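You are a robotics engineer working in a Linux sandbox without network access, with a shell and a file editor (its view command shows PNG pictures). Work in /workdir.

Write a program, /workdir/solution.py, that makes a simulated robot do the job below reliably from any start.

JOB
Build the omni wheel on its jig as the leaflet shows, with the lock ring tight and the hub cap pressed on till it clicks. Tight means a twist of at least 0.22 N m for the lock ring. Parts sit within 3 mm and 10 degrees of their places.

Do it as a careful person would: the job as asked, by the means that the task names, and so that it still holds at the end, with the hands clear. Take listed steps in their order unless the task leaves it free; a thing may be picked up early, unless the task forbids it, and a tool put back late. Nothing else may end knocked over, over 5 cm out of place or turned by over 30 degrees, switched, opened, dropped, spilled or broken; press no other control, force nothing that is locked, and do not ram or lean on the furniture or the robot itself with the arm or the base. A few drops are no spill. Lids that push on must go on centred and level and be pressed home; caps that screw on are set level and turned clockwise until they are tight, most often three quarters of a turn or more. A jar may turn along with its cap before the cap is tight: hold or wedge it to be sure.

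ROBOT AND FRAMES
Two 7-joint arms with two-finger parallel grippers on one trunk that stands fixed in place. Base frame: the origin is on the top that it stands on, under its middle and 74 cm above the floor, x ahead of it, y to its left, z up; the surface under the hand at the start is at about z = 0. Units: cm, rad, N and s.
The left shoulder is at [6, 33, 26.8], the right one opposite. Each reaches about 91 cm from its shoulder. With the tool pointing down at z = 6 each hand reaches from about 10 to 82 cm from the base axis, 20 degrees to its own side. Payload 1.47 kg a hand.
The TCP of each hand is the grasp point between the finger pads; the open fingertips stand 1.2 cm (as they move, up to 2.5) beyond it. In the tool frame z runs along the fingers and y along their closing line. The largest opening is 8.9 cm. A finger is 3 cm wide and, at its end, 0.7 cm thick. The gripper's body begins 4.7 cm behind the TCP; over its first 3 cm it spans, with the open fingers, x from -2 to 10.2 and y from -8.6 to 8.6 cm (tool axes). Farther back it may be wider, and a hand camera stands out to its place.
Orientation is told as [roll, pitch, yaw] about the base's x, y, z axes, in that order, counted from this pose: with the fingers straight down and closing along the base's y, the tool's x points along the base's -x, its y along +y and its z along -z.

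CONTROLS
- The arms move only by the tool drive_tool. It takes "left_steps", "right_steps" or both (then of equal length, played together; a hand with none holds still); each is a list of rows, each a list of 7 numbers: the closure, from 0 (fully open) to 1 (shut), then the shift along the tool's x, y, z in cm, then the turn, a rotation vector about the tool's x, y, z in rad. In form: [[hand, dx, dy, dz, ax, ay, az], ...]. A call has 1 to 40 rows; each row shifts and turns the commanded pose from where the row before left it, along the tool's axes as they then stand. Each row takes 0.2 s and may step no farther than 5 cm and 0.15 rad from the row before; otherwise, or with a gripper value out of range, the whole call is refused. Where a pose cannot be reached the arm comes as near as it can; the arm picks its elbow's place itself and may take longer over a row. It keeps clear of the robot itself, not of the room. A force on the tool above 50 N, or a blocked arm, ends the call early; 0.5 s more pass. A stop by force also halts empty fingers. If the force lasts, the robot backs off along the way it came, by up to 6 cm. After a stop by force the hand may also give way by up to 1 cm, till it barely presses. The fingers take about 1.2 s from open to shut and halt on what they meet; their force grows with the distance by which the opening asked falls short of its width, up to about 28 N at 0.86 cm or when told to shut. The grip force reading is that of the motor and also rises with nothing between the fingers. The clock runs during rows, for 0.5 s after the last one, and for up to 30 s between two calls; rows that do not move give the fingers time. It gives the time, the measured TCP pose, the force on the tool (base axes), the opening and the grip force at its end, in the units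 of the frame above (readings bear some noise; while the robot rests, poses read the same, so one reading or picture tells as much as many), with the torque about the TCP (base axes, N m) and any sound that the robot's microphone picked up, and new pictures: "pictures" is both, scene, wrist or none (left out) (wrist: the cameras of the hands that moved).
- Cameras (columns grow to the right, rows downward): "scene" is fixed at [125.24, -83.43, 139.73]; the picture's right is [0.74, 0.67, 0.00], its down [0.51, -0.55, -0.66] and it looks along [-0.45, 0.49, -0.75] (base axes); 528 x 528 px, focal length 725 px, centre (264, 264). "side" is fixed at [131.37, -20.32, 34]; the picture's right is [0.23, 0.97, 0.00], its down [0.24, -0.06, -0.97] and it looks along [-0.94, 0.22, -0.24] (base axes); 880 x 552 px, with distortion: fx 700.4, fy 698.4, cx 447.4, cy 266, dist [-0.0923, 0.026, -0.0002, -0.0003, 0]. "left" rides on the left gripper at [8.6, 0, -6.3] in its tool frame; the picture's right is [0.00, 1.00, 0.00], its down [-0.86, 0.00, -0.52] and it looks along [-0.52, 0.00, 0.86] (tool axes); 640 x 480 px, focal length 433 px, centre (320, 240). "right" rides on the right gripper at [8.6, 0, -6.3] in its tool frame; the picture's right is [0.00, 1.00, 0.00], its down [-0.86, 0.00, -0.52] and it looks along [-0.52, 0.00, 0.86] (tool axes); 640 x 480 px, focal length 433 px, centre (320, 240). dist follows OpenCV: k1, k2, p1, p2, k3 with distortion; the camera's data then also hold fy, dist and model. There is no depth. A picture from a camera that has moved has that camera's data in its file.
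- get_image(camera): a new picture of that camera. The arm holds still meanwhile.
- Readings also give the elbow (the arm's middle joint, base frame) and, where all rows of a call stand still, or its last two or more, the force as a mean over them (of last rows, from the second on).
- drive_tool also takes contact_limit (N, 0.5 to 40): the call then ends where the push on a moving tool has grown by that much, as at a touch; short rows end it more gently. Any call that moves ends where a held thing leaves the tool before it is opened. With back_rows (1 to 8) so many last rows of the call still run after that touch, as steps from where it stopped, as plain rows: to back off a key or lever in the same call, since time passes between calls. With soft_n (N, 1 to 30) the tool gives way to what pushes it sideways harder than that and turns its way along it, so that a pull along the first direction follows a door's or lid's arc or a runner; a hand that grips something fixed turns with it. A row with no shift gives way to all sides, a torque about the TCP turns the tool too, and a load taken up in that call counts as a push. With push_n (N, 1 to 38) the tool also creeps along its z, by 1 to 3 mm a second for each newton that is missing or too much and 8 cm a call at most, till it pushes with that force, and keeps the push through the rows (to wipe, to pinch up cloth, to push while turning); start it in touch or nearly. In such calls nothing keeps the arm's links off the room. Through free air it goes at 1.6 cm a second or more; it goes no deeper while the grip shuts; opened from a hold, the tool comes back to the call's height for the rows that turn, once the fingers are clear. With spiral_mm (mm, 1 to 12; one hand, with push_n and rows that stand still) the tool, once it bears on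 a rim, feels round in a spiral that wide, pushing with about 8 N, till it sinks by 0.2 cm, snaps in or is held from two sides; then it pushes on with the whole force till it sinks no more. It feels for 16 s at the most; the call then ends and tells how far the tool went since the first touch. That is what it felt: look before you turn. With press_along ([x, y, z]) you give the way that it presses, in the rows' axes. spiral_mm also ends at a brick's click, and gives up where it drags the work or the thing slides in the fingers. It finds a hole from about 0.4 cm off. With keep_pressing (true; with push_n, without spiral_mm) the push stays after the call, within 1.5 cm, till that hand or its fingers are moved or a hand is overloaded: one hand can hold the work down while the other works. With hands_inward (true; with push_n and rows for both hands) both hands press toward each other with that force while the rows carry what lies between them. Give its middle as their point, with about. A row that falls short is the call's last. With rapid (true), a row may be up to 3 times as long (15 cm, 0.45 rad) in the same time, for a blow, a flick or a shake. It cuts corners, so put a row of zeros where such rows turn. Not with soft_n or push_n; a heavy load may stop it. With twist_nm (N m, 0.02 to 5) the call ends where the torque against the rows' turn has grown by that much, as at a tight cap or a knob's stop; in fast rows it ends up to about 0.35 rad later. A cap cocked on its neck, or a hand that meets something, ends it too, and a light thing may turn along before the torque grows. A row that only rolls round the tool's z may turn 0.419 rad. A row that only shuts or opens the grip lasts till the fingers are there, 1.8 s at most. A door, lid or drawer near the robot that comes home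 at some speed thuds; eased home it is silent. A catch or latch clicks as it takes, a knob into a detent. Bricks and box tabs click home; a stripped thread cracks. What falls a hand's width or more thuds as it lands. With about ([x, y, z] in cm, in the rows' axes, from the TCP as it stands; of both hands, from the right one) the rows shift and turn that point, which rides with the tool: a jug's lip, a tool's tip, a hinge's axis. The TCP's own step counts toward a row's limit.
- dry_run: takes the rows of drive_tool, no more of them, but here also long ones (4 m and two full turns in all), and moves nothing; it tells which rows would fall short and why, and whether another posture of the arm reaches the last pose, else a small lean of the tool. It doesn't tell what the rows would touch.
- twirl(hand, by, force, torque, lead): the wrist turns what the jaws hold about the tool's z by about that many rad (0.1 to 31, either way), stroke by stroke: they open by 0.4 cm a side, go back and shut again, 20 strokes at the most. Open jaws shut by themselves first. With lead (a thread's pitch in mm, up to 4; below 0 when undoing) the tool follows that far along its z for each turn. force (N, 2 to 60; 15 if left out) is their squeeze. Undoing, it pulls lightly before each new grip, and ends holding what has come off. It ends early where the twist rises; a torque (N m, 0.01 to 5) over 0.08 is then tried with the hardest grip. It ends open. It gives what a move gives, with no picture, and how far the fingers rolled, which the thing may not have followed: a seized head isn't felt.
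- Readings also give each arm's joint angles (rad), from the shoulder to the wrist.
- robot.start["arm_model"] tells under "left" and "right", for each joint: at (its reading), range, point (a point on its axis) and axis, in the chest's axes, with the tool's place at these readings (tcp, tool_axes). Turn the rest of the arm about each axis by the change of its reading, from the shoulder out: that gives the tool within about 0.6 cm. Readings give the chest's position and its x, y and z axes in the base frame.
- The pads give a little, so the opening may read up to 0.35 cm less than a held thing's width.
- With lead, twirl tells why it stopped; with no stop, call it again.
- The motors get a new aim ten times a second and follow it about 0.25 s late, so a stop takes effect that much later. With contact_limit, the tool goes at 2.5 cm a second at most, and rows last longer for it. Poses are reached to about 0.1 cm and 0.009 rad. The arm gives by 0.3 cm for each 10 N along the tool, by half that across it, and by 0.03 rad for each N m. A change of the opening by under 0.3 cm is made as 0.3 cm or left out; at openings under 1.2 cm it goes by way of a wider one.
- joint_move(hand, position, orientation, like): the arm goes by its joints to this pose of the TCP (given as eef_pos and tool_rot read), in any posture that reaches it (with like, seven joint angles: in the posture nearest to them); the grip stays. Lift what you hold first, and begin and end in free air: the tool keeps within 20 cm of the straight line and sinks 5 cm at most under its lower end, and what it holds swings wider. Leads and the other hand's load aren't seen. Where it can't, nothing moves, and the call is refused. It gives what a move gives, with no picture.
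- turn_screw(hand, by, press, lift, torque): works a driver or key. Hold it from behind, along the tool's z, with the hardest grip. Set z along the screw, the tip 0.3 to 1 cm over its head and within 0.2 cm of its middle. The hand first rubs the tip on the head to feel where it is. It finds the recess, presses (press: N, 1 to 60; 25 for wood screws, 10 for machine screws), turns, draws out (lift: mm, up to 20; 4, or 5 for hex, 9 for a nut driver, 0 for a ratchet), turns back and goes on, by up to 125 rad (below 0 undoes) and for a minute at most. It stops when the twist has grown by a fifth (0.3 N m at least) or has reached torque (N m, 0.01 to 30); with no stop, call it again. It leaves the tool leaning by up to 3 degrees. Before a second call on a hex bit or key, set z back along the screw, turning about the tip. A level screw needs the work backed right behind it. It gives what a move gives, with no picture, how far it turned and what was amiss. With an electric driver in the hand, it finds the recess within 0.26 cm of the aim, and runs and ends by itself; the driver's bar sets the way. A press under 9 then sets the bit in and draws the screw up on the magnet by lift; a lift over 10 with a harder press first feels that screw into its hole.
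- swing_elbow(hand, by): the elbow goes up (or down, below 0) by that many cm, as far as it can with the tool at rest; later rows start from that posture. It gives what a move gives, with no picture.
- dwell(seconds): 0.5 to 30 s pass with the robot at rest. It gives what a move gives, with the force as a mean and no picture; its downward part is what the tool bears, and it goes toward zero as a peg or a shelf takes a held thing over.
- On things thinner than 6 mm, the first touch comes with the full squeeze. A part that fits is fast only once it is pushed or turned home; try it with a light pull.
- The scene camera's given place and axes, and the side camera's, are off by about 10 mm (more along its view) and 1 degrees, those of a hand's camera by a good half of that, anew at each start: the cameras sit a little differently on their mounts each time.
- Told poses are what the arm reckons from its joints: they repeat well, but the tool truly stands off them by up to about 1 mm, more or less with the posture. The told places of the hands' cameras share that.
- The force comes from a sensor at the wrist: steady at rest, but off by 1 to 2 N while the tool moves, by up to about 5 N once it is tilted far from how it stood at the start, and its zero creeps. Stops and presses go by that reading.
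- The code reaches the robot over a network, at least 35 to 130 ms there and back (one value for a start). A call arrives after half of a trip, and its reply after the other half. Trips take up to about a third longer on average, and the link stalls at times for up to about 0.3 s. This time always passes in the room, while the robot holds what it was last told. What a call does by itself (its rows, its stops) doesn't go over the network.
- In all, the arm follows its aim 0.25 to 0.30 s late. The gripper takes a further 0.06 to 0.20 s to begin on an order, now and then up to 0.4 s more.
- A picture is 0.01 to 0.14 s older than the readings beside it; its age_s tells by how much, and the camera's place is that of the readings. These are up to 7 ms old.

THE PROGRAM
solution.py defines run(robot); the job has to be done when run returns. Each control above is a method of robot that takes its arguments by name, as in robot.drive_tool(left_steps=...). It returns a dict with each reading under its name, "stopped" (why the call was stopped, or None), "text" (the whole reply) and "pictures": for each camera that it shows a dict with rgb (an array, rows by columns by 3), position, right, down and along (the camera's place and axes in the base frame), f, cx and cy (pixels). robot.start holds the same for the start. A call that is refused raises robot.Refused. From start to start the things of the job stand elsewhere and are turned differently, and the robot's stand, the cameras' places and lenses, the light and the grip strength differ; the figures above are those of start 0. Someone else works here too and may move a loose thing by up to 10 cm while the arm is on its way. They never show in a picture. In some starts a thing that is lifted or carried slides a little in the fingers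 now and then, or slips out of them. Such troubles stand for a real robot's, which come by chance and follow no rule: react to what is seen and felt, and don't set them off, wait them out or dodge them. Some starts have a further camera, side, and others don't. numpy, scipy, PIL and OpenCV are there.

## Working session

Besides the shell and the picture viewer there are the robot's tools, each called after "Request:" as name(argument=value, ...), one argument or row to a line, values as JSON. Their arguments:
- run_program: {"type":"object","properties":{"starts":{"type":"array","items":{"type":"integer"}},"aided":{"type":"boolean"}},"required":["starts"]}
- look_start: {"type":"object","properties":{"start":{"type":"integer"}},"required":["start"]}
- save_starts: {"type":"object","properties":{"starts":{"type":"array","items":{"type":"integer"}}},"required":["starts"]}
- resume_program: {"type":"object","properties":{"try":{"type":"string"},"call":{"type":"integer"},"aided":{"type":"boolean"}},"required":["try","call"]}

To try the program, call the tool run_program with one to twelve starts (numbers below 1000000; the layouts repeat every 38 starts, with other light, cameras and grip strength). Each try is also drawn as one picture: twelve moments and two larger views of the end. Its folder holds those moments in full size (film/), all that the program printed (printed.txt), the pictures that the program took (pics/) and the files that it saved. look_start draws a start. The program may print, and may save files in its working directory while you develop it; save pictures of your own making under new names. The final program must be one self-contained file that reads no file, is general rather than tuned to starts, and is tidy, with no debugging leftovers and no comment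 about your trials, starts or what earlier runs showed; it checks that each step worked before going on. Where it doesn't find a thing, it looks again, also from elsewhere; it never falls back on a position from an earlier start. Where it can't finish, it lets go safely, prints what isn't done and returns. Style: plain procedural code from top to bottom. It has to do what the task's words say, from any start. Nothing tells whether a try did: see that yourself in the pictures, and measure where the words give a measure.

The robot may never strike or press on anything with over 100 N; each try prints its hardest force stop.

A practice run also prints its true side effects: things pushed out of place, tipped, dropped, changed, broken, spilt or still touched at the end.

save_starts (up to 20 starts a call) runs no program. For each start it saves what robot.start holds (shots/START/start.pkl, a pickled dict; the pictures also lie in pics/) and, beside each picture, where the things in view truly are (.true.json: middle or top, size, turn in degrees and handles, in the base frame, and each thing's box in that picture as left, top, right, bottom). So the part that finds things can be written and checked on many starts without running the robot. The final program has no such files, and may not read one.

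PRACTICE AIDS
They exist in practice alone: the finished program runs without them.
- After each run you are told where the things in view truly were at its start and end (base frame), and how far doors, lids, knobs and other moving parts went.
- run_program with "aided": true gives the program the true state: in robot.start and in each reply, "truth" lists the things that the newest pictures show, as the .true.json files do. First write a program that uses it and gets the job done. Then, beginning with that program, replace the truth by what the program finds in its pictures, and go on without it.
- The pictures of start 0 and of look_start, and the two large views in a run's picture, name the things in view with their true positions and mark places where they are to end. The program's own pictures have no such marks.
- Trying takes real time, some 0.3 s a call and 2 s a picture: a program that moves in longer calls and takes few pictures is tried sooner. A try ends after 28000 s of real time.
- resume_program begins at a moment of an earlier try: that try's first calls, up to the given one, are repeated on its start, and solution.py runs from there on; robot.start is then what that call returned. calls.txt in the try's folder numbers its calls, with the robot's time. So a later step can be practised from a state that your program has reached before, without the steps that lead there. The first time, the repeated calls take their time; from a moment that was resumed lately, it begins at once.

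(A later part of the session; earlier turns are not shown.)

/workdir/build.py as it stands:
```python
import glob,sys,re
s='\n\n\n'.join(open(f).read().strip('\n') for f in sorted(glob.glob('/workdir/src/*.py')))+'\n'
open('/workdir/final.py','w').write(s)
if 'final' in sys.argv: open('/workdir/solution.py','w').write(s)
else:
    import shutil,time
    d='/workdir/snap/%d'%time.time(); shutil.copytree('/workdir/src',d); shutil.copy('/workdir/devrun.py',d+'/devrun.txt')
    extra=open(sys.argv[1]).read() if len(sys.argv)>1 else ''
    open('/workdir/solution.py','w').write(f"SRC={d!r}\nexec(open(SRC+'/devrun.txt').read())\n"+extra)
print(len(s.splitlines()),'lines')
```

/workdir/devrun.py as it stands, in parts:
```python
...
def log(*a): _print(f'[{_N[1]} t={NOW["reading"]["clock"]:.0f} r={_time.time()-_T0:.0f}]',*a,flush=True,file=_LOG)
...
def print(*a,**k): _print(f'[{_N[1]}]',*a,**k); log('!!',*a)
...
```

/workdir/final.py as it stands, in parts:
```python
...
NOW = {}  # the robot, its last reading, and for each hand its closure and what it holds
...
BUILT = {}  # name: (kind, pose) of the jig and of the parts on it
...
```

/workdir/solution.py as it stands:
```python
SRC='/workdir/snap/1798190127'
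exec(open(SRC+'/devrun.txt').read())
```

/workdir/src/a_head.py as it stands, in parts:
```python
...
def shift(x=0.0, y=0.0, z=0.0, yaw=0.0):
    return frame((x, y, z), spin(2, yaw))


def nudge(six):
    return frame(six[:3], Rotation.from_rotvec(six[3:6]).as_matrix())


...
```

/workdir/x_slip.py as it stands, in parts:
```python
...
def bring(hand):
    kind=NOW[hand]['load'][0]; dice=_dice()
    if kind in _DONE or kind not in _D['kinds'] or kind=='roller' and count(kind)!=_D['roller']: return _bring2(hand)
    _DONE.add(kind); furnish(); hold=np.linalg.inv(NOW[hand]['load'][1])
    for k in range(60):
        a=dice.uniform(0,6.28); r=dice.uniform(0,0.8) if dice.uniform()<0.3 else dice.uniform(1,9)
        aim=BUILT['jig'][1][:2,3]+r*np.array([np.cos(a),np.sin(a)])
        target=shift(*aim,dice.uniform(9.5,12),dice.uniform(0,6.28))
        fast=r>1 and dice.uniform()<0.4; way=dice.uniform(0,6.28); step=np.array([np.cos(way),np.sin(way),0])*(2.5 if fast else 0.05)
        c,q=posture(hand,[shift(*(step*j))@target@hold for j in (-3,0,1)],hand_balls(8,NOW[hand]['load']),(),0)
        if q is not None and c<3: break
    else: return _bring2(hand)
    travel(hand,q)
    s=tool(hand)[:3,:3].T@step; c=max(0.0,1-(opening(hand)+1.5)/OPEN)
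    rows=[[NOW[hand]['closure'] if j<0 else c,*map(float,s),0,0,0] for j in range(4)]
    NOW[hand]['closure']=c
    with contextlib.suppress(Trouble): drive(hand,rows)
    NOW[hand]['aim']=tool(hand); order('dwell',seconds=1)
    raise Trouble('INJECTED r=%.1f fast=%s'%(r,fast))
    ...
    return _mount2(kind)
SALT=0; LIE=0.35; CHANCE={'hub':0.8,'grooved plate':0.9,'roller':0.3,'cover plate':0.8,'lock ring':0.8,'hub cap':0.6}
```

Request:
run_program(
  starts=[63,66,67,69,76,83,84,91,93,97,98,103],
  aided=true,
)

```text
start 63: the program ran to its end; ended at 768 s after 501 calls; force stops 0; side effects: none; picture: runs/036_start63/film.png
truly, at the start (base frame, cm): wheel hub middle [24.5, 1.0, 2.8], turned 159.0 degrees; grooved plate middle [42.5, 55.5, 0.5], turned 26.0 degrees; cover plate middle [53.8, 33.2, 0.7], turned -18.0 degrees; roller middle [31.4, -10.9, 2.4], turned -177.0 degrees; roller middle [31.7, -18.9, 2.4], turned 3.0 degrees; roller middle [36.4, -10.6, 2.4], turned -177.0 degrees; roller middle [36.7, -18.6, 2.4], turned 3.0 degrees; roller middle [41.4, -10.3, 2.4], turned -177.0 degrees; roller middle [41.8, -18.3, 2.4], turned -177.0 degrees; lock ring middle [24.9, 31.9, 0.6], turned 126.0 degrees; hub cap middle [42.5, -2.2, 0.8], turned -86.0 degrees; roller board middle [36.6, -14.6, 0.7], turned -87.0 degrees; wheel leaflet middle [66.7, -0.9, 13.3], turned -89.0 degrees
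truly, at the end (base frame, cm): wheel hub middle [41.5, 15.0, 5.3], turned 145.0 degrees; grooved plate middle [41.5, 15.0, 4.2], turned 24.0 degrees; cover plate middle [41.5, 15.0, 5.3], turned -35.0 degrees; roller middle [36.7, 12.9, 4.3], turned 24.0 degrees; roller middle [41.0, 9.9, 4.3], turned -96.0 degrees; roller middle [37.3, 18.1, 4.3], turned -36.0 degrees; roller middle [42.0, 20.2, 4.3], turned 84.0 degrees; roller middle [46.2, 17.2, 4.3], turned 24.0 degrees; roller middle [45.8, 12.0, 4.3], turned 144.0 degrees; lock ring middle [41.5, 15.0, 6.5], turned 98.0 degrees; hub cap middle [41.5, 15.0, 8.2], turned -60.0 degrees; wheel leaflet middle [66.7, -0.9, 13.3], turned -89.0 degrees; roller board middle [36.4, -14.6, 0.7], turned -87.0 degrees
[74] grooved plate: it is not where it seemed to be
[328] cover plate: the grip is not right
[501] The wheel is built.

start 66: the program ran to its end; ended at 837 s after 516 calls; force stops 0; side effects: none; picture: runs/036_start66/film.png
truly, at the start (base frame, cm): wheel hub middle [6.5, 12.8, 2.8], turned -41.0 degrees; grooved plate middle [-7.7, 21.2, 0.5], turned 20.0 degrees; cover plate middle [18.4, 22.0, 0.7], turned 83.0 degrees; roller middle [42.3, -11.1, 2.4], turned -117.0 degrees; roller middle [49.4, -14.8, 2.4], turned 63.0 degrees; roller middle [44.6, -6.6, 2.4], turned -117.0 degrees; roller middle [51.6, -10.4, 2.4], turned 63.0 degrees; roller middle [46.8, -2.2, 2.4], turned -117.0 degrees; roller middle [54.0, -5.8, 2.4], turned -117.0 degrees; lock ring middle [28.1, -23.5, 0.6], turned 96.0 degrees; hub cap middle [48.9, -29.2, 0.8], turned 157.0 degrees; wheel leaflet middle [52.8, 18.9, 13.3], turned -42.0 degrees; roller board middle [48.1, -8.5, 0.7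], turned -27.0 degrees
truly, at the end (base frame, cm): wheel hub middle [25.8, 4.6, 5.3], turned -50.0 degrees; grooved plate middle [25.8, 4.6, 4.2], turned -51.0 degrees; cover plate middle [25.8, 4.6, 5.3], turned 69.0 degrees; roller middle [20.8, 3.8, 4.3], turned -171.0 degrees; roller middle [27.7, 9.4, 4.3], turned 69.0 degrees; roller middle [24.0, -0.3, 4.3], turned -111.0 degrees; roller middle [22.5, 8.7, 4.3], turned -51.0 degrees; roller middle [29.1, 0.5, 4.3], turned 129.0 degrees; roller middle [31.0, 5.4, 4.3], turned -171.0 degrees; lock ring middle [25.8, 4.6, 6.5], turned 74.0 degrees; hub cap middle [25.8, 4.6, 8.2], turned 97.0 degrees; wheel leaflet middle [52.8, 18.9, 13.3], turned -42.0 degrees; roller board middle [48.1, -8.5, 0.7], turned -27.0 degrees
[65] hub: it is not where it seemed to be
[65] hub: no hand reaches it
[393] lock ring: it has been moved
[399] lock ring: no free way for the left arm
[399] lock ring: no free way for the left arm
[516] The wheel is built.

start 67: the program ran to its end; ended at 738 s after 472 calls; force stops 0; side effects: none; picture: runs/036_start67/film.png
truly, at the start (base frame, cm): wheel hub middle [52.8, 14.2, 2.8], turned -9.0 degrees; grooved plate middle [72.9, 0.4, 0.5], turned -62.0 degrees; cover plate middle [75.0, -20.6, 0.7], turned 95.0 degrees; roller middle [37.6, 8.7, 2.4], turned 64.0 degrees; roller middle [30.4, 12.3, 2.4], turned -116.0 degrees; roller middle [35.4, 4.2, 2.4], turned 64.0 degrees; roller middle [28.2, 7.8, 2.4], turned -116.0 degrees; roller middle [33.2, -0.3, 2.4], turned 64.0 degrees; roller middle [26.0, 3.2, 2.4], turned 64.0 degrees; lock ring middle [45.6, -18.0, 0.6], turned -94.0 degrees; hub cap middle [27.8, -11.0, 0.8], turned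 105.0 degrees; roller board middle [31.8, 6.0, 0.7], turned 154.0 degrees; wheel leaflet middle [43.3, -36.0, 13.3], turned 180.0 degrees
truly, at the end (base frame, cm): wheel hub middle [50.0, -6.5, 5.3], turned -5.0 degrees; grooved plate middle [50.0, -6.5, 4.1], turned -65.0 degrees; cover plate middle [50.0, -6.5, 5.3], turned 114.0 degrees; roller middle [47.0, -10.7, 4.3], turned -125.0 degrees; roller middle [55.2, -7.0, 4.3], turned -6.0 degrees; roller middle [53.1, -2.3, 4.3], turned 55.0 degrees; roller middle [52.1, -11.2, 4.3], turned -65.0 degrees; roller middle [47.9, -1.8, 4.3], turned 114.0 degrees; roller middle [44.9, -6.0, 4.3], turned 173.0 degrees; lock ring middle [50.0, -6.5, 6.5], turned -109.0 degrees; hub cap middle [50.0, -6.5, 8.2], turned 89.0 degrees; roller board middle [31.9, 6.2, 0.7], turned 154.0 degrees; wheel leaflet middle [43.3, -36.0, 13.3], turned 180.0 degrees
[472] The wheel is built.

start 69: the program ran to its end; ended at 717 s after 460 calls; force stops 0; side effects: none; picture: runs/036_start69/film.png
truly, at the start (base frame, cm): wheel hub middle [15.8, -0.9, 2.8], turned 96.0 degrees; grooved plate middle [29.1, 12.2, 0.5], turned -77.0 degrees; cover plate middle [37.9, 30.4, 0.7], turned -138.0 degrees; roller middle [23.8, -24.3, 2.4], turned -179.0 degrees; roller middle [23.8, -32.3, 2.4], turned 1.0 degrees; roller middle [28.8, -24.2, 2.4], turned -179.0 degrees; roller middle [28.8, -32.2, 2.4], turned 1.0 degrees; roller middle [33.8, -24.1, 2.4], turned -179.0 degrees; roller middle [33.9, -32.1, 2.4], turned -179.0 degrees; lock ring middle [31.3, -13.7, 0.6], turned -66.0 degrees; hub cap middle [41.8, 10.1, 0.8], turned -60.0 degrees; roller board middle [28.8, -28.2, 0.7], turned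 -89.0 degrees; wheel leaflet middle [68.5, -10.3, 13.3], turned -94.0 degrees
truly, at the end (base frame, cm): wheel hub middle [41.5, -5.0, 5.3], turned 146.0 degrees; grooved plate middle [41.5, -5.0, 4.2], turned -94.0 degrees; cover plate middle [41.4, -5.0, 5.3], turned -154.0 degrees; roller middle [46.1, -2.8, 4.3], turned 25.0 degrees; roller middle [41.9, 0.2, 4.3], turned -94.0 degrees; roller middle [45.8, -8.0, 4.3], turned 145.0 degrees; roller middle [36.7, -7.3, 4.3], turned -155.0 degrees; roller middle [37.2, -2.1, 4.3], turned 145.0 degrees; roller middle [41.0, -10.3, 4.3], turned -95.0 degrees; lock ring middle [41.5, -5.0, 6.5], turned -73.0 degrees; hub cap middle [41.5, -5.0, 8.2], turned -75.0 degrees; wheel leaflet middle [68.5, -10.3, 13.3], turned -94.0 degrees; roller board middle [28.6, -28.2, 0.7], turned -89.0 degrees
[37] hub: no hand reaches it
[460] The wheel is built.

start 76: the program ran to its end; ended at 685 s after 459 calls; force stops 0; side effects: none; picture: runs/036_start76/film.png
truly, at the start (base frame, cm): wheel hub middle [41.3, -13.4, 2.8], turned 65.0 degrees; grooved plate middle [24.0, -11.8, 0.5], turned -27.0 degrees; cover plate middle [18.3, 11.4, 0.7], turned -5.0 degrees; roller middle [66.2, 2.9, 2.4], turned -87.0 degrees; roller middle [74.2, 3.2, 2.4], turned 93.0 degrees; roller middle [65.9, 7.9, 2.4], turned -87.0 degrees; roller middle [73.9, 8.2, 2.4], turned 93.0 degrees; roller middle [65.7, 12.9, 2.4], turned -87.0 degrees; roller middle [73.7, 13.3, 2.4], turned -87.0 degrees; lock ring middle [32.8, 3.6, 0.6], turned 109.0 degrees; hub cap middle [71.5, -20.3, 0.8], turned -43.0 degrees; wheel leaflet middle [59.8, 34.2, 13.3], turned 0.0 degrees; roller board middle [69.9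, 8.0, 0.7], turned 3.0 degrees
truly, at the end (base frame, cm): wheel hub middle [50.0, 6.5, 5.3], turned 56.0 degrees; grooved plate middle [50.0, 6.5, 4.2], turned -65.0 degrees; cover plate middle [50.0, 6.5, 5.3], turned -65.0 degrees; roller middle [55.3, 6.1, 4.3], turned 175.0 degrees; roller middle [53.0, 10.8, 4.3], turned -125.0 degrees; roller middle [52.3, 1.8, 4.3], turned -65.0 degrees; roller middle [44.9, 6.9, 4.3], turned -4.0 degrees; roller middle [47.8, 11.3, 4.3], turned -65.0 degrees; roller middle [47.1, 2.3, 4.3], turned 55.0 degrees; lock ring middle [50.0, 6.5, 6.5], turned 76.0 degrees; hub cap middle [50.0, 6.5, 8.2], turned -13.0 degrees; roller board middle [70.0, 7.9, 0.7], turned 3.0 degrees; wheel leaflet middle [59.8, 34.2, 13.3], turned 0.0 degrees
[459] The wheel is built.

start 83: the program ran to its end; ended at 769 s after 481 calls; force stops 0; side effects: none; picture: runs/036_start83/film.png
truly, at the start (base frame, cm): wheel hub middle [28.2, -14.7, 2.8], turned 44.0 degrees; grooved plate middle [36.8, 10.7, 0.5], turned -68.0 degrees; cover plate middle [55.3, 27.6, 0.7], turned -130.0 degrees; roller middle [29.8, -29.2, 2.4], turned 159.0 degrees; roller middle [26.8, -36.6, 2.4], turned -21.0 degrees; roller middle [34.4, -31.0, 2.4], turned 159.0 degrees; roller middle [31.4, -38.5, 2.4], turned -21.0 degrees; roller middle [39.1, -32.9, 2.4], turned 159.0 degrees; roller middle [36.2, -40.3, 2.4], turned 159.0 degrees; lock ring middle [50.0, -24.4, 0.6], turned 150.0 degrees; hub cap middle [38.0, -18.5, 0.8], turned 60.0 degrees; wheel leaflet middle [68.8, -5.7, 13.3], turned -85.0 degrees; roller board middle [32.9, -34.8, 0.7], turned -111.0 degrees
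truly, at the end (base frame, cm): wheel hub middle [41.5, -5.0, 5.3], turned 85.0 degrees; grooved plate middle [41.5, -5.0, 4.1], turned -93.0 degrees; cover plate middle [41.5, -5.0, 5.3], turned -154.0 degrees; roller middle [45.9, -7.8, 4.3], turned -32.0 degrees; roller middle [41.8, 0.1, 4.3], turned 87.0 degrees; roller middle [37.2, -2.1, 4.3], turned -32.0 degrees; roller middle [41.2, -10.2, 4.3], turned 87.0 degrees; roller middle [36.8, -7.3, 4.3], turned 27.0 degrees; roller middle [46.1, -2.7, 4.3], turned 27.0 degrees; lock ring middle [41.5, -5.0, 6.5], turned 149.0 degrees; hub cap middle [41.5, -5.0, 8.2], turned 75.0 degrees; wheel leaflet middle [68.8, -5.7, 13.3], turned -85.0 degrees; roller board middle [33.0, -34.8, 0.7], turned -111.0 degrees
[80] grooved plate: it has been moved
[481] The wheel is built.

start 84: the program ran to its end; ended at 853 s after 528 calls; force stops 0; side effects: none; picture: runs/036_start84/film.png
truly, at the start (base frame, cm): wheel hub middle [73.9, 3.5, 2.8], turned 101.0 degrees; grooved plate middle [53.8, 15.7, 0.5], turned 68.0 degrees; cover plate middle [86.2, -6.5, 0.7], turned -156.0 degrees; roller middle [28.9, -5.5, 2.4], turned 128.0 degrees; roller middle [22.5, -10.4, 2.4], turned -52.0 degrees; roller middle [32.0, -9.4, 2.4], turned 128.0 degrees; roller middle [25.6, -14.3, 2.4], turned -52.0 degrees; roller middle [35.0, -13.4, 2.4], turned 128.0 degrees; roller middle [28.8, -18.3, 2.4], turned 128.0 degrees; lock ring middle [27.5, 15.6, 0.6], turned -124.0 degrees; hub cap middle [71.7, -6.3, 0.8], turned -167.0 degrees; wheel leaflet middle [55.6, -35.8, 13.3], turned -180.0 degrees; roller board middle [28.8, -11.9, 0.7], turned -142.0 degrees
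truly, at the end (base frame, cm): wheel hub middle [60.0, -6.5, 5.3], turned 116.0 degrees; grooved plate middle [60.0, -6.5, 4.1], turned 56.0 degrees; cover plate middle [60.0, -6.5, 5.3], turned -65.0 degrees; roller middle [62.3, -11.1, 4.3], turned -64.0 degrees; roller middle [57.1, -10.7, 4.3], turned -124.0 degrees; roller middle [65.2, -6.9, 4.3], turned -4.0 degrees; roller middle [54.9, -6.0, 4.3], turned 176.0 degrees; roller middle [57.7, -1.8, 4.3], turned -64.0 degrees; roller middle [62.9, -2.2, 4.3], turned 56.0 degrees; lock ring middle [60.0, -6.5, 6.5], turned 167.0 degrees; hub cap middle [60.0, -6.5, 8.2], turned -157.0 degrees; wheel leaflet middle [55.6, -35.8, 13.3], turned -180.0 degrees; roller board middle [28.7, -11.7, 0.7], turned -142.0 degrees
[467] hub cap: the grip is not right
[477] hub cap: it is not where it seemed to be
[528] The wheel is built.

start 91: the program ran to its end; ended at 769 s after 479 calls; force stops 0; side effects: none; picture: runs/036_start91/film.png
truly, at the start (base frame, cm): wheel hub middle [21.0, -24.7, 2.8], turned 103.0 degrees; grooved plate middle [33.0, 7.3, 0.5], turned 29.0 degrees; cover plate middle [18.0, -11.8, 0.7], turned 101.0 degrees; roller middle [25.8, -40.9, 2.4], turned -173.0 degrees; roller middle [26.6, -48.9, 2.4], turned 7.0 degrees; roller middle [30.7, -40.3, 2.4], turned -173.0 degrees; roller middle [31.6, -48.3, 2.4], turned 7.0 degrees; roller middle [35.7, -39.8, 2.4], turned -173.0 degrees; roller middle [36.6, -47.7, 2.4], turned -173.0 degrees; lock ring middle [21.7, -58.3, 0.6], turned 99.0 degrees; hub cap middle [30.3, -60.7, 0.8], turned 16.0 degrees; wheel leaflet middle [54.1, -37.5, 13.3], turned -95.0 degrees
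truly, at the end (base frame, cm): wheel hub middle [31.5, -25.0, 5.3], turned 145.0 degrees; grooved plate middle [31.5, -25.0, 4.1], turned 25.0 degrees; cover plate middle [31.5, -25.0, 5.3], turned 85.0 degrees; roller middle [31.9, -19.7, 4.3], turned -95.0 degrees; roller middle [31.0, -30.1, 4.3], turned -95.0 degrees; roller middle [36.2, -22.8, 4.3], turned 25.0 degrees; roller middle [27.3, -22.0, 4.3], turned 145.0 degrees; roller middle [35.7, -27.9, 4.3], turned -35.0 degrees; roller middle [26.8, -27.2, 4.3], turned 25.0 degrees; lock ring middle [31.5, -25.0, 6.5], turned 152.0 degrees; hub cap middle [31.5, -25.0, 8.2], turned 77.0 degrees; wheel leaflet middle [54.1, -37.5, 13.3], turned -95.0 degrees; roller board middle [31.2, -44.3, 0.7], turned -83.0 degrees
[479] The wheel is built.

start 93: the program ran to its end; ended at 745 s after 466 calls; force stops 0; side effects: none; picture: runs/036_start93/film.png
truly, at the start (base frame, cm): wheel hub middle [37.1, -25.2, 2.8], turned 31.0 degrees; grooved plate middle [19.3, -2.7, 0.5], turned -59.0 degrees; cover plate middle [26.4, 23.8, 0.7], turned 90.0 degrees; roller middle [56.1, -35.3, 2.4], turned -100.0 degrees; roller middle [63.9, -36.8, 2.4], turned 80.0 degrees; roller middle [56.9, -30.3, 2.4], turned -100.0 degrees; roller middle [64.8, -31.8, 2.4], turned 80.0 degrees; roller middle [57.8, -25.4, 2.4], turned -100.0 degrees; roller middle [65.7, -26.8, 2.4], turned -100.0 degrees; lock ring middle [35.7, -39.9, 0.6], turned 103.0 degrees; hub cap middle [55.4, -13.6, 0.8], turned -175.0 degrees; wheel leaflet middle [64.8, 6.7, 13.3], turned -41.0 degrees; roller board middle [60.9, -31.1, 0.7], turned -10.0 degrees
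truly, at the end (base frame, cm): wheel hub middle [39.9, -9.6, 5.3], turned 10.0 degrees; grooved plate middle [40.0, -9.5, 4.1], turned -50.0 degrees; cover plate middle [39.9, -9.5, 5.3], turned 130.0 degrees; roller middle [38.1, -14.5, 4.3], turned 70.0 degrees; roller middle [36.7, -5.6, 4.3], turned 130.0 degrees; roller middle [41.7, -4.6, 4.3], turned 70.0 degrees; roller middle [45.1, -8.7, 4.3], turned 10.0 degrees; roller middle [34.9, -10.5, 4.3], turned -170.0 degrees; roller middle [43.3, -13.6, 4.3], turned 130.0 degrees; lock ring middle [39.9, -9.6, 6.5], turned 91.0 degrees; hub cap middle [39.9, -9.6, 8.2], turned 95.0 degrees; wheel leaflet middle [64.8, 6.7, 13.3], turned -41.0 degrees; roller board middle [60.9, -31.1, 0.7], turned -10.0 degrees
[466] The wheel is built.

start 97: the program ran to its end; ended at 795 s after 507 calls; force stops 0; side effects: none; picture: runs/036_start97/film.png
truly, at the start (base frame, cm): wheel hub middle [37.1, -18.2, 2.8], turned 17.0 degrees; grooved plate middle [25.5, 18.1, 0.5], turned -163.0 degrees; cover plate middle [44.5, 7.0, 0.7], turned 98.0 degrees; roller middle [29.2, -41.6, 2.4], turned 161.0 degrees; roller middle [26.5, -49.2, 2.4], turned -19.0 degrees; roller middle [33.9, -43.3, 2.4], turned 161.0 degrees; roller middle [31.3, -50.8, 2.4], turned -19.0 degrees; roller middle [38.7, -44.9, 2.4], turned 161.0 degrees; roller middle [36.1, -52.5, 2.4], turned 161.0 degrees; lock ring middle [11.0, -17.4, 0.6], turned -161.0 degrees; hub cap middle [34.6, -31.5, 0.8], turned 44.0 degrees; wheel leaflet middle [57.0, -24.9, 13.3], turned -91.0 degrees
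truly, at the end (base frame, cm): wheel hub middle [26.5, -20.0, 5.3], turned 25.0 degrees; grooved plate middle [26.5, -20.0, 4.2], turned 144.0 degrees; cover plate middle [26.5, -20.0, 5.3], turned 84.0 degrees; roller middle [30.7, -23.0, 4.3], turned -36.0 degrees; roller middle [22.3, -16.9, 4.3], turned 144.0 degrees; roller middle [27.0, -14.8, 4.3], turned 84.0 degrees; roller middle [21.7, -22.1, 4.3], turned -157.0 degrees; roller middle [31.2, -17.9, 4.3], turned 24.0 degrees; roller middle [26.0, -25.2, 4.3], turned -96.0 degrees; lock ring middle [26.5, -20.0, 6.5], turned -169.0 degrees; hub cap middle [26.5, -20.0, 8.2], turned 52.0 degrees; wheel leaflet middle [57.0, -24.9, 13.3], turned -91.0 degrees; roller board middle [32.6, -47.0, 0.7], turned -109.0 degrees
[48] hub: joint_move was refused: it found no way there; nothing moved
[96] grooved plate: it is not where it seemed to be
[474] hub cap: it has been moved
[505] The wheel is built.

start 98: the program ran to its end; ended at 820 s after 486 calls; force stops 0; side effects: none; picture: runs/036_start98/film.png
truly, at the start (base frame, cm): wheel hub middle [15.7, -22.5, 2.8], turned 40.0 degrees; grooved plate middle [22.4, 3.0, 0.5], turned -41.0 degrees; cover plate middle [27.3, 24.9, 0.7], turned 105.0 degrees; roller middle [24.6, -35.2, 2.4], turned 173.0 degrees; roller middle [23.6, -43.1, 2.4], turned -7.0 degrees; roller middle [29.6, -35.8, 2.4], turned 173.0 degrees; roller middle [28.6, -43.7, 2.4], turned -7.0 degrees; roller middle [34.6, -36.4, 2.4], turned 173.0 degrees; roller middle [33.6, -44.3, 2.4], turned 173.0 degrees; lock ring middle [46.9, -42.5, 0.6], turned -171.0 degrees; hub cap middle [31.4, -26.1, 0.8], turned 34.0 degrees; wheel leaflet middle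 [53.5, -13.4, 13.3], turned -97.0 degrees; roller board middle [29.1, -39.8, 0.7], turned -97.0 degrees
truly, at the end (base frame, cm): wheel hub middle [31.5, -15.0, 5.3], turned 86.0 degrees; grooved plate middle [31.5, -15.0, 4.1], turned -33.0 degrees; cover plate middle [31.5, -15.0, 5.3], turned 87.0 degrees; roller middle [26.9, -17.3, 4.3], turned -153.0 degrees; roller middle [27.2, -12.1, 4.3], turned 148.0 degrees; roller middle [35.9, -17.9, 4.3], turned 147.0 degrees; roller middle [31.8, -9.8, 4.3], turned -93.0 degrees; roller middle [31.2, -20.2, 4.3], turned -93.0 degrees; roller middle [36.2, -12.7, 4.3], turned -154.0 degrees; lock ring middle [31.5, -15.0, 6.5], turned -160.0 degrees; hub cap middle [31.5, -15.0, 8.2], turned 50.0 degrees; wheel leaflet middle [53.5, -13.4, 13.3], turned -97.0 degrees; roller board middle [28.9, -39.8, 0.7], turned -97.0 degrees
[486] The wheel is built.

start 103: the program ran to its end; ended at 762 s after 489 calls; force stops 0; side effects: none; picture: runs/036_start103/film.png
truly, at the start (base frame, cm): wheel hub middle [40.6, -14.0, 2.8], turned -104.0 degrees; grooved plate middle [17.5, -3.8, 0.5], turned 178.0 degrees; cover plate middle [35.6, 5.3, 0.7], turned -115.0 degrees; roller middle [30.1, -46.0, 2.4], turned -150.0 degrees; roller middle [34.0, -53.0, 2.4], turned 30.0 degrees; roller middle [34.4, -43.5, 2.4], turned -150.0 degrees; roller middle [38.3, -50.5, 2.4], turned 30.0 degrees; roller middle [38.8, -41.1, 2.4], turned -150.0 degrees; roller middle [42.8, -48.0, 2.4], turned -150.0 degrees; lock ring middle [14.8, -42.2, 0.6], turned 120.0 degrees; hub cap middle [45.6, -26.8, 0.8], turned -134.0 degrees; wheel leaflet middle [59.6, -29.2, 13.3], turned -88.0 degrees
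truly, at the end (base frame, cm): wheel hub middle [31.5, -25.0, 5.3], turned -94.0 degrees; grooved plate middle [31.5, -25.0, 4.2], turned -155.0 degrees; cover plate middle [31.5, -25.0, 5.3], turned -156.0 degrees; roller middle [27.3, -22.1, 4.3], turned 145.0 degrees; roller middle [36.3, -22.8, 4.3], turned -155.0 degrees; roller middle [32.0, -19.8, 4.3], turned 86.0 degrees; roller middle [35.7, -28.0, 4.3], turned -35.0 degrees; roller middle [31.1, -30.3, 4.3], turned 85.0 degrees; roller middle [26.9, -27.2, 4.3], turned -155.0 degrees; lock ring middle [31.5, -25.0, 6.5], turned -95.0 degrees; hub cap middle [31.5, -25.0, 8.2], turned -134.0 degrees; wheel leaflet middle [59.6, -29.2, 13.3], turned -88.0 degrees; roller board middle [36.3, -47.1, 0.7], turned -60.0 degrees
[489] The wheel is built.
```

```bash
cd /workdir; awk -F'[][ ]' '$2>=312 && $2<=330' runs/036_start63/log.txt | grep -v "remeasure\|judge\|seen_in" | cut -c1-200; echo; awk -F'[][ ]' '$2>=452 && $2<=505' runs/036_start84/log.txt | grep -v "remeasure\|judge\|seen_in" | cut -c1-200; echo;  awk -F'[][ ]' '$2>=384 && $2<=440' runs/036_start66/log.txt | grep -v "remeasure\|judge\|seen_in" | cut -c1-200
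```

```text
[315 t=455 r=543] mount =========== roller done
[315 t=455 r=543] plan_grip cover plate (53.70 33.12 0.00 y40.1 t0.0) left lean -0.00 direct True q [-0.    0.36  0.    2.22 -0.    0.56 -2.44]
[319 t=460 r=548]   fit fit_round cover plate [76] (53.71 33.17 0.00 y42.4 t0.0) 0.99   err -0.09 -0.03 0.00 yaw 0 
[319 t=460 r=548] fit_round cover plate [76] (53.71 33.17 0.00 y42.4 t0.0) 0.99 mid [53.71 33.17  0.7 ] tilt 0 truth [([53.8, 33.2, 0.7], 0)] [-18.0]
[319 t=460 r=548] plan_grip cover plate (53.71 33.17 0.00 y42.4 t0.0) left lean -0.00 direct True q [-0.    0.36  0.    2.22 -0.    0.56 -2.41]
[323 t=465 r=552]   fit fit_round cover plate [76, 77] (53.73 33.17 -0.02 y42.4 t0.0) 0.96   err -0.07 -0.03 -0.02 yaw 0 
[323 t=465 r=552] fit_round cover plate [76, 77] (53.73 33.17 -0.02 y42.4 t0.0) 0.96 mid [53.73 33.17  0.68] tilt 0 truth [([53.8, 33.2, 0.7], 0)] [-18.0]
[323 t=465 r=552]   fit take cover plate [77] (53.73 33.16 0.00 y42.4 t0.0) 0.94   err -0.07 -0.04 0.00 yaw 0 
[328 t=471 r=558]   fit take cover plate [78] (53.59 33.28 0.00 y40.7 t0.0) 0.02   err 7.79 0.88 0.00 yaw 2 
[328 t=471 r=558] !! cover plate: the grip is not right

[454 t=726 r=991] mount =========== lock ring done
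[454 t=726 r=992] plan_grip hub cap (71.71 -5.97 0.00 y0.0 t0.0) right lean 0.00 direct True q [ 0.39  1.15  0.    0.82 -0.    1.17  0.91]
[458 t=731 r=996]   fit fit_round hub cap [94] (71.72 -6.52 0.00 y0.0 t0.0) 0.94   err 0.02 -0.22 0.00 
[458 t=731 r=996] fit_round hub cap [94] (71.72 -6.52 0.00 y0.0 t0.0) 0.94 mid [71.72 -6.52  0.75] tilt 0 truth [([71.7, -6.3, 0.8], 0)] [-167.0]
[458 t=731 r=997] plan_grip hub cap (71.72 -6.52 0.00 y0.0 t0.0) right lean 0.00 direct True q [ 0.38  1.14  0.    0.85 -0.    1.15  0.91]
[462 t=735 r=1000]   fit fit_round hub cap [94, 95] (71.70 -6.51 -0.10 y0.0 t0.0) 0.86   err 0.00 -0.21 -0.10 
[462 t=735 r=1000] fit_round hub cap [94, 95] (71.70 -6.51 -0.10 y0.0 t0.0) 0.86 mid [71.7  -6.51  0.65] tilt 0 truth [([71.7, -6.3, 0.8], 0)] [-167.0]
[462 t=735 r=1000]   fit take hub cap [95] (71.76 -6.54 0.00 y0.0 t0.0) 0.91   err 0.06 -0.24 0.00 
[467 t=741 r=1006]   fit take hub cap [96] (71.76 -6.54 0.00 y0.0 t0.0) 0.00   err -1.34 6.06 0.00 
[467 t=741 r=1006] !! hub cap: the grip is not right
[469 t=745 r=1018] plan_grip hub cap (24.76 -17.28 0.00 y0.0 t0.0) left lean 0.00 direct True q [ 1.21  0.51 -0.    1.97  0.    0.66  1.21]
[477 t=769 r=1036] !! hub cap: it is not where it seemed to be
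[488 t=785 r=1051] hunt hub cap 0.81 mid [ 72.87 -12.5    1.13] tilt 90 truth [([73.1, -12.6, 0.8], 0)]
[488 t=785 r=1052] hunt hub cap 0.81 mid [ 72.85 -12.44   1.08] tilt 130 truth [([73.1, -12.6, 0.8], 0)]
[488 t=785 r=1054] polish hub cap [98, 99, 100] 1.00 mid [ 72.99 -12.59   0.4 ] tilt 177 truth [([73.1, -12.6, 0.8], 0)]
[488 t=785 r=1055] polish hub cap [98, 99, 100] 1.00 mid [ 72.98 -12.58   0.4 ] tilt 175 truth [([73.1, -12.6, 0.8], 0)]
[498 t=805 r=1071] hunt hub cap 0.94 mid [ 73.03 -12.58   0.62] tilt 3 truth [([73.1, -12.6, 0.8], 0)]
[498 t=805 r=1072] hunt hub cap 0.91 mid [ 73.03 -12.56   0.52] tilt 175 truth [([73.1, -12.6, 0.8], 0)]
[498 t=805 r=1073] polish hub cap [101, 102, 103] 0.95 mid [ 73.01 -12.61   0.69] tilt 2 truth [([73.1, -12.6, 0.8], 0)]
[498 t=805 r=1075] polish hub cap [101, 102, 103] 0.97 mid [ 73.   -12.6    0.39] tilt 178 truth [([73.1, -12.6, 0.8], 0)]
[498 t=805 r=1075]   fit examine hub cap [101, 102, 103] (72.99 -12.60 -0.06 y104.5 t1.6) 0.94   err -0.11 0.00 -0.06 
[498 t=805 r=1075] examine hub cap mid [ 73.01 -12.61   0.69] tilt 2 truth [([73.1, -12.6, 0.8], 0)]
[498 t=805 r=1075] plan_grip hub cap (72.99 -12.60 -0.00 y104.5 t0.0) right lean -0.00 direct True q [ 0.3   1.08 -0.    0.95  0.    1.11  2.14]
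[504 t=820 r=1086]   fit fit_round hub cap [104] (72.98 -12.85 0.00 y0.0 t0.0) 0.89   err -0.12 -0.25 0.00 
[504 t=820 r=1086] fit_round hub cap [104] (72.98 -12.85 0.00 y0.0 t0.0) 0.89 mid [ 72.98 -12.85   0.75] tilt 0 truth [([73.1, -12.6, 0.8], 0)] [-171.0]
[504 t=820 r=1086] plan_grip hub cap (72.98 -12.85 0.00 y0.0 t0.0) right lean 0.00 direct True q [ 0.29  1.08  0.    0.96 -0.    1.1   0.29]

[385 t=568 r=665] mount =========== cover plate done
[385 t=568 r=665] plan_grip lock ring (28.41 -23.43 0.00 y0.0 t0.0) right lean 0.00 direct True q [ 0.4  -0.27 -0.    3.04 -0.    0.37 -1.69]
[389 t=573 r=669]   fit fit_round lock ring [84] (28.12 -23.50 0.00 y0.0 t0.0) 0.99   err 0.02 -0.00 0.00 
[389 t=573 r=669] fit_round lock ring [84] (28.12 -23.50 0.00 y0.0 t0.0) 0.99 mid [ 28.12 -23.5    0.56] tilt 0 truth [([28.1, -23.5, 0.6], 0)] [96.0]
[389 t=573 r=670] plan_grip lock ring (28.12 -23.50 0.00 y0.0 t0.0) right lean 0.00 direct True q [ 0.41 -0.28  0.    3.05  0.    0.37 -1.69]
[393 t=577 r=673]   fit fit_round lock ring [84, 85] (28.11 -23.49 0.02 y0.0 t0.0) 0.44   err 3.91 5.21 0.02 
[393 t=577 r=673] fit_round lock ring [84, 85] (28.11 -23.49 0.02 y0.0 t0.0) 0.44 mid [ 28.11 -23.49   0.58] tilt 0 truth [([24.2, -28.7, 0.6], 0)] [100.0]
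[393 t=577 r=673]   fit take lock ring [85] (28.11 -23.49 0.00 y0.0 t0.0) 0.00   err 3.91 5.21 0.00 
[393 t=577 r=674] !! lock ring: it has been moved
[395 t=580 r=677] plan_grip lock ring (24.50 -29.01 0.00 y0.0 t0.0) left lean -0.00 direct True q [ 1.28  0.84 -0.    1.39  0.    0.9   0.23]
[399 t=588 r=698] !! lock ring: no free way for the left arm
[399 t=588 r=702] plan_grip lock ring (24.50 -29.01 0.00 y0.0 t0.0) left lean -0.00 direct True q [ 1.28  0.84 -0.    1.39  0.    0.9  -0.29]
[399 t=588 r=718] !! lock ring: no free way for the left arm
[408 t=628 r=758] plan_grip lock ring (24.35 -28.49 0.00 y0.0 t0.0) right lean 0.00 direct True q [ 1.64  0.28 -1.64  2.78 -2.48 -0.47  2.54]
[415 t=645 r=773]   fit fit_round lock ring [91] (24.31 -28.70 0.00 y0.0 t0.0) 1.00   err 0.11 0.00 0.00 
[415 t=645 r=773] fit_round lock ring [91] (24.31 -28.70 0.00 y0.0 t0.0) 1.00 mid [ 24.31 -28.7    0.56] tilt 0 truth [([24.2, -28.7, 0.6], 0)] [100.0]
[415 t=645 r=778] plan_grip lock ring (24.31 -28.70 0.00 y0.0 t0.0) right lean 0.00 direct True q [ 1.64  0.34 -1.68  2.8  -2.39 -0.5   1.36]
[419 t=654 r=785]   fit fit_round lock ring [91, 92] (24.24 -28.70 -0.07 y0.0 t0.0) 1.00   err 0.04 -0.00 -0.07 
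[419 t=654 r=785] fit_round lock ring [91, 92] (24.24 -28.70 -0.07 y0.0 t0.0) 1.00 mid [ 24.24 -28.7    0.49] tilt 0 truth [([24.2, -28.7, 0.6], 0)] [100.0]
[419 t=654 r=785]   fit take lock ring [92] (24.23 -28.66 0.00 y0.0 t0.0) 1.00   err 0.03 0.04 0.00 
[424 t=660 r=792]   fit take lock ring [93] (24.22 -28.68 0.00 y0.0 t0.0) 0.98   err 0.02 0.02 0.00 
[431 t=671 r=810] check_load [ 0.   -0.   -0.03  0.   -0.    0.  ] w 4.54
[434 t=674 r=816] check_load [ 0.   -0.    0.01  0.   -0.    0.  ] w 4.54
[436 t=678 r=825]     drive_tool {'contact_limit': 4} (25.86 4.66 9.46 y59.6 t0.2) F [0.1, -0.7, -0.2] T [0.15, 0.01, -0.02] stopped in row 10 (right hand): touch
[436 t=678 r=825] bring (25.77 4.59 6.90 y-0.2 t0.0) part (25.81 4.65 6.88 y-0.2 t0.3) q [ 1.22  0.07 -0.13  2.39  0.01  0.68  0.04]
```

```bash
cd /workdir; python3 - <<'EOF'
s=open('x_slip.py').read()
s=s.replace("""        target=shift(*aim,dice.uniform(9.5,12),dice.uniform(0,6.28))
""","""        if _way:
            t=dice.uniform(0,0.8); aim=NOW['origin'][:2,3]*(1-t)+t*BUILT['jig'][1][:2,3]+dice.normal(0,1.5,2); r=np.linalg.norm(aim-BUILT['jig'][1][:2,3])
        target=shift(*aim,dice.uniform(9.5,13),dice.uniform(0,6.28))@nudge(np.r_[0,0,0,dice.normal(0,0.12,2),0])
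""").replace("    for k in range(60):","    _way=dice.uniform()<0.6\n    for k in range(60):").replace("dice.uniform()<0.4;","dice.uniform()<0.6;")
s=s.replace("SALT=0; LIE=0.35; CHANCE={'hub':0.8,'grooved plate':0.9,'roller':0.3,'cover plate':0.8,'lock ring':0.8,'hub cap':0.6}","SALT=5; LIE=0.0; CHANCE={'hub':0.9,'grooved plate':0.6,'roller':0.15,'cover plate':0.6,'lock ring':0.8,'hub cap':0.7}")
open('x_slip2.py','w').write(s)
EOF
python3 build.py x_slip2.py
cat > summ.py <<'EOF'
import sys,glob,re
for d in sorted(glob.glob('/workdir/runs/%s_*'%sys.argv[1])):
    L=open(d+'/log.txt').read().split('\n'); print('==',d.split('/')[-1])
    for l in L:
        if '!!' in l or '] examine' in l: print('  ',re.sub(r' t=\d+ r=\d+','',l)[:150])
EOF
```

```text
1818 lines
```

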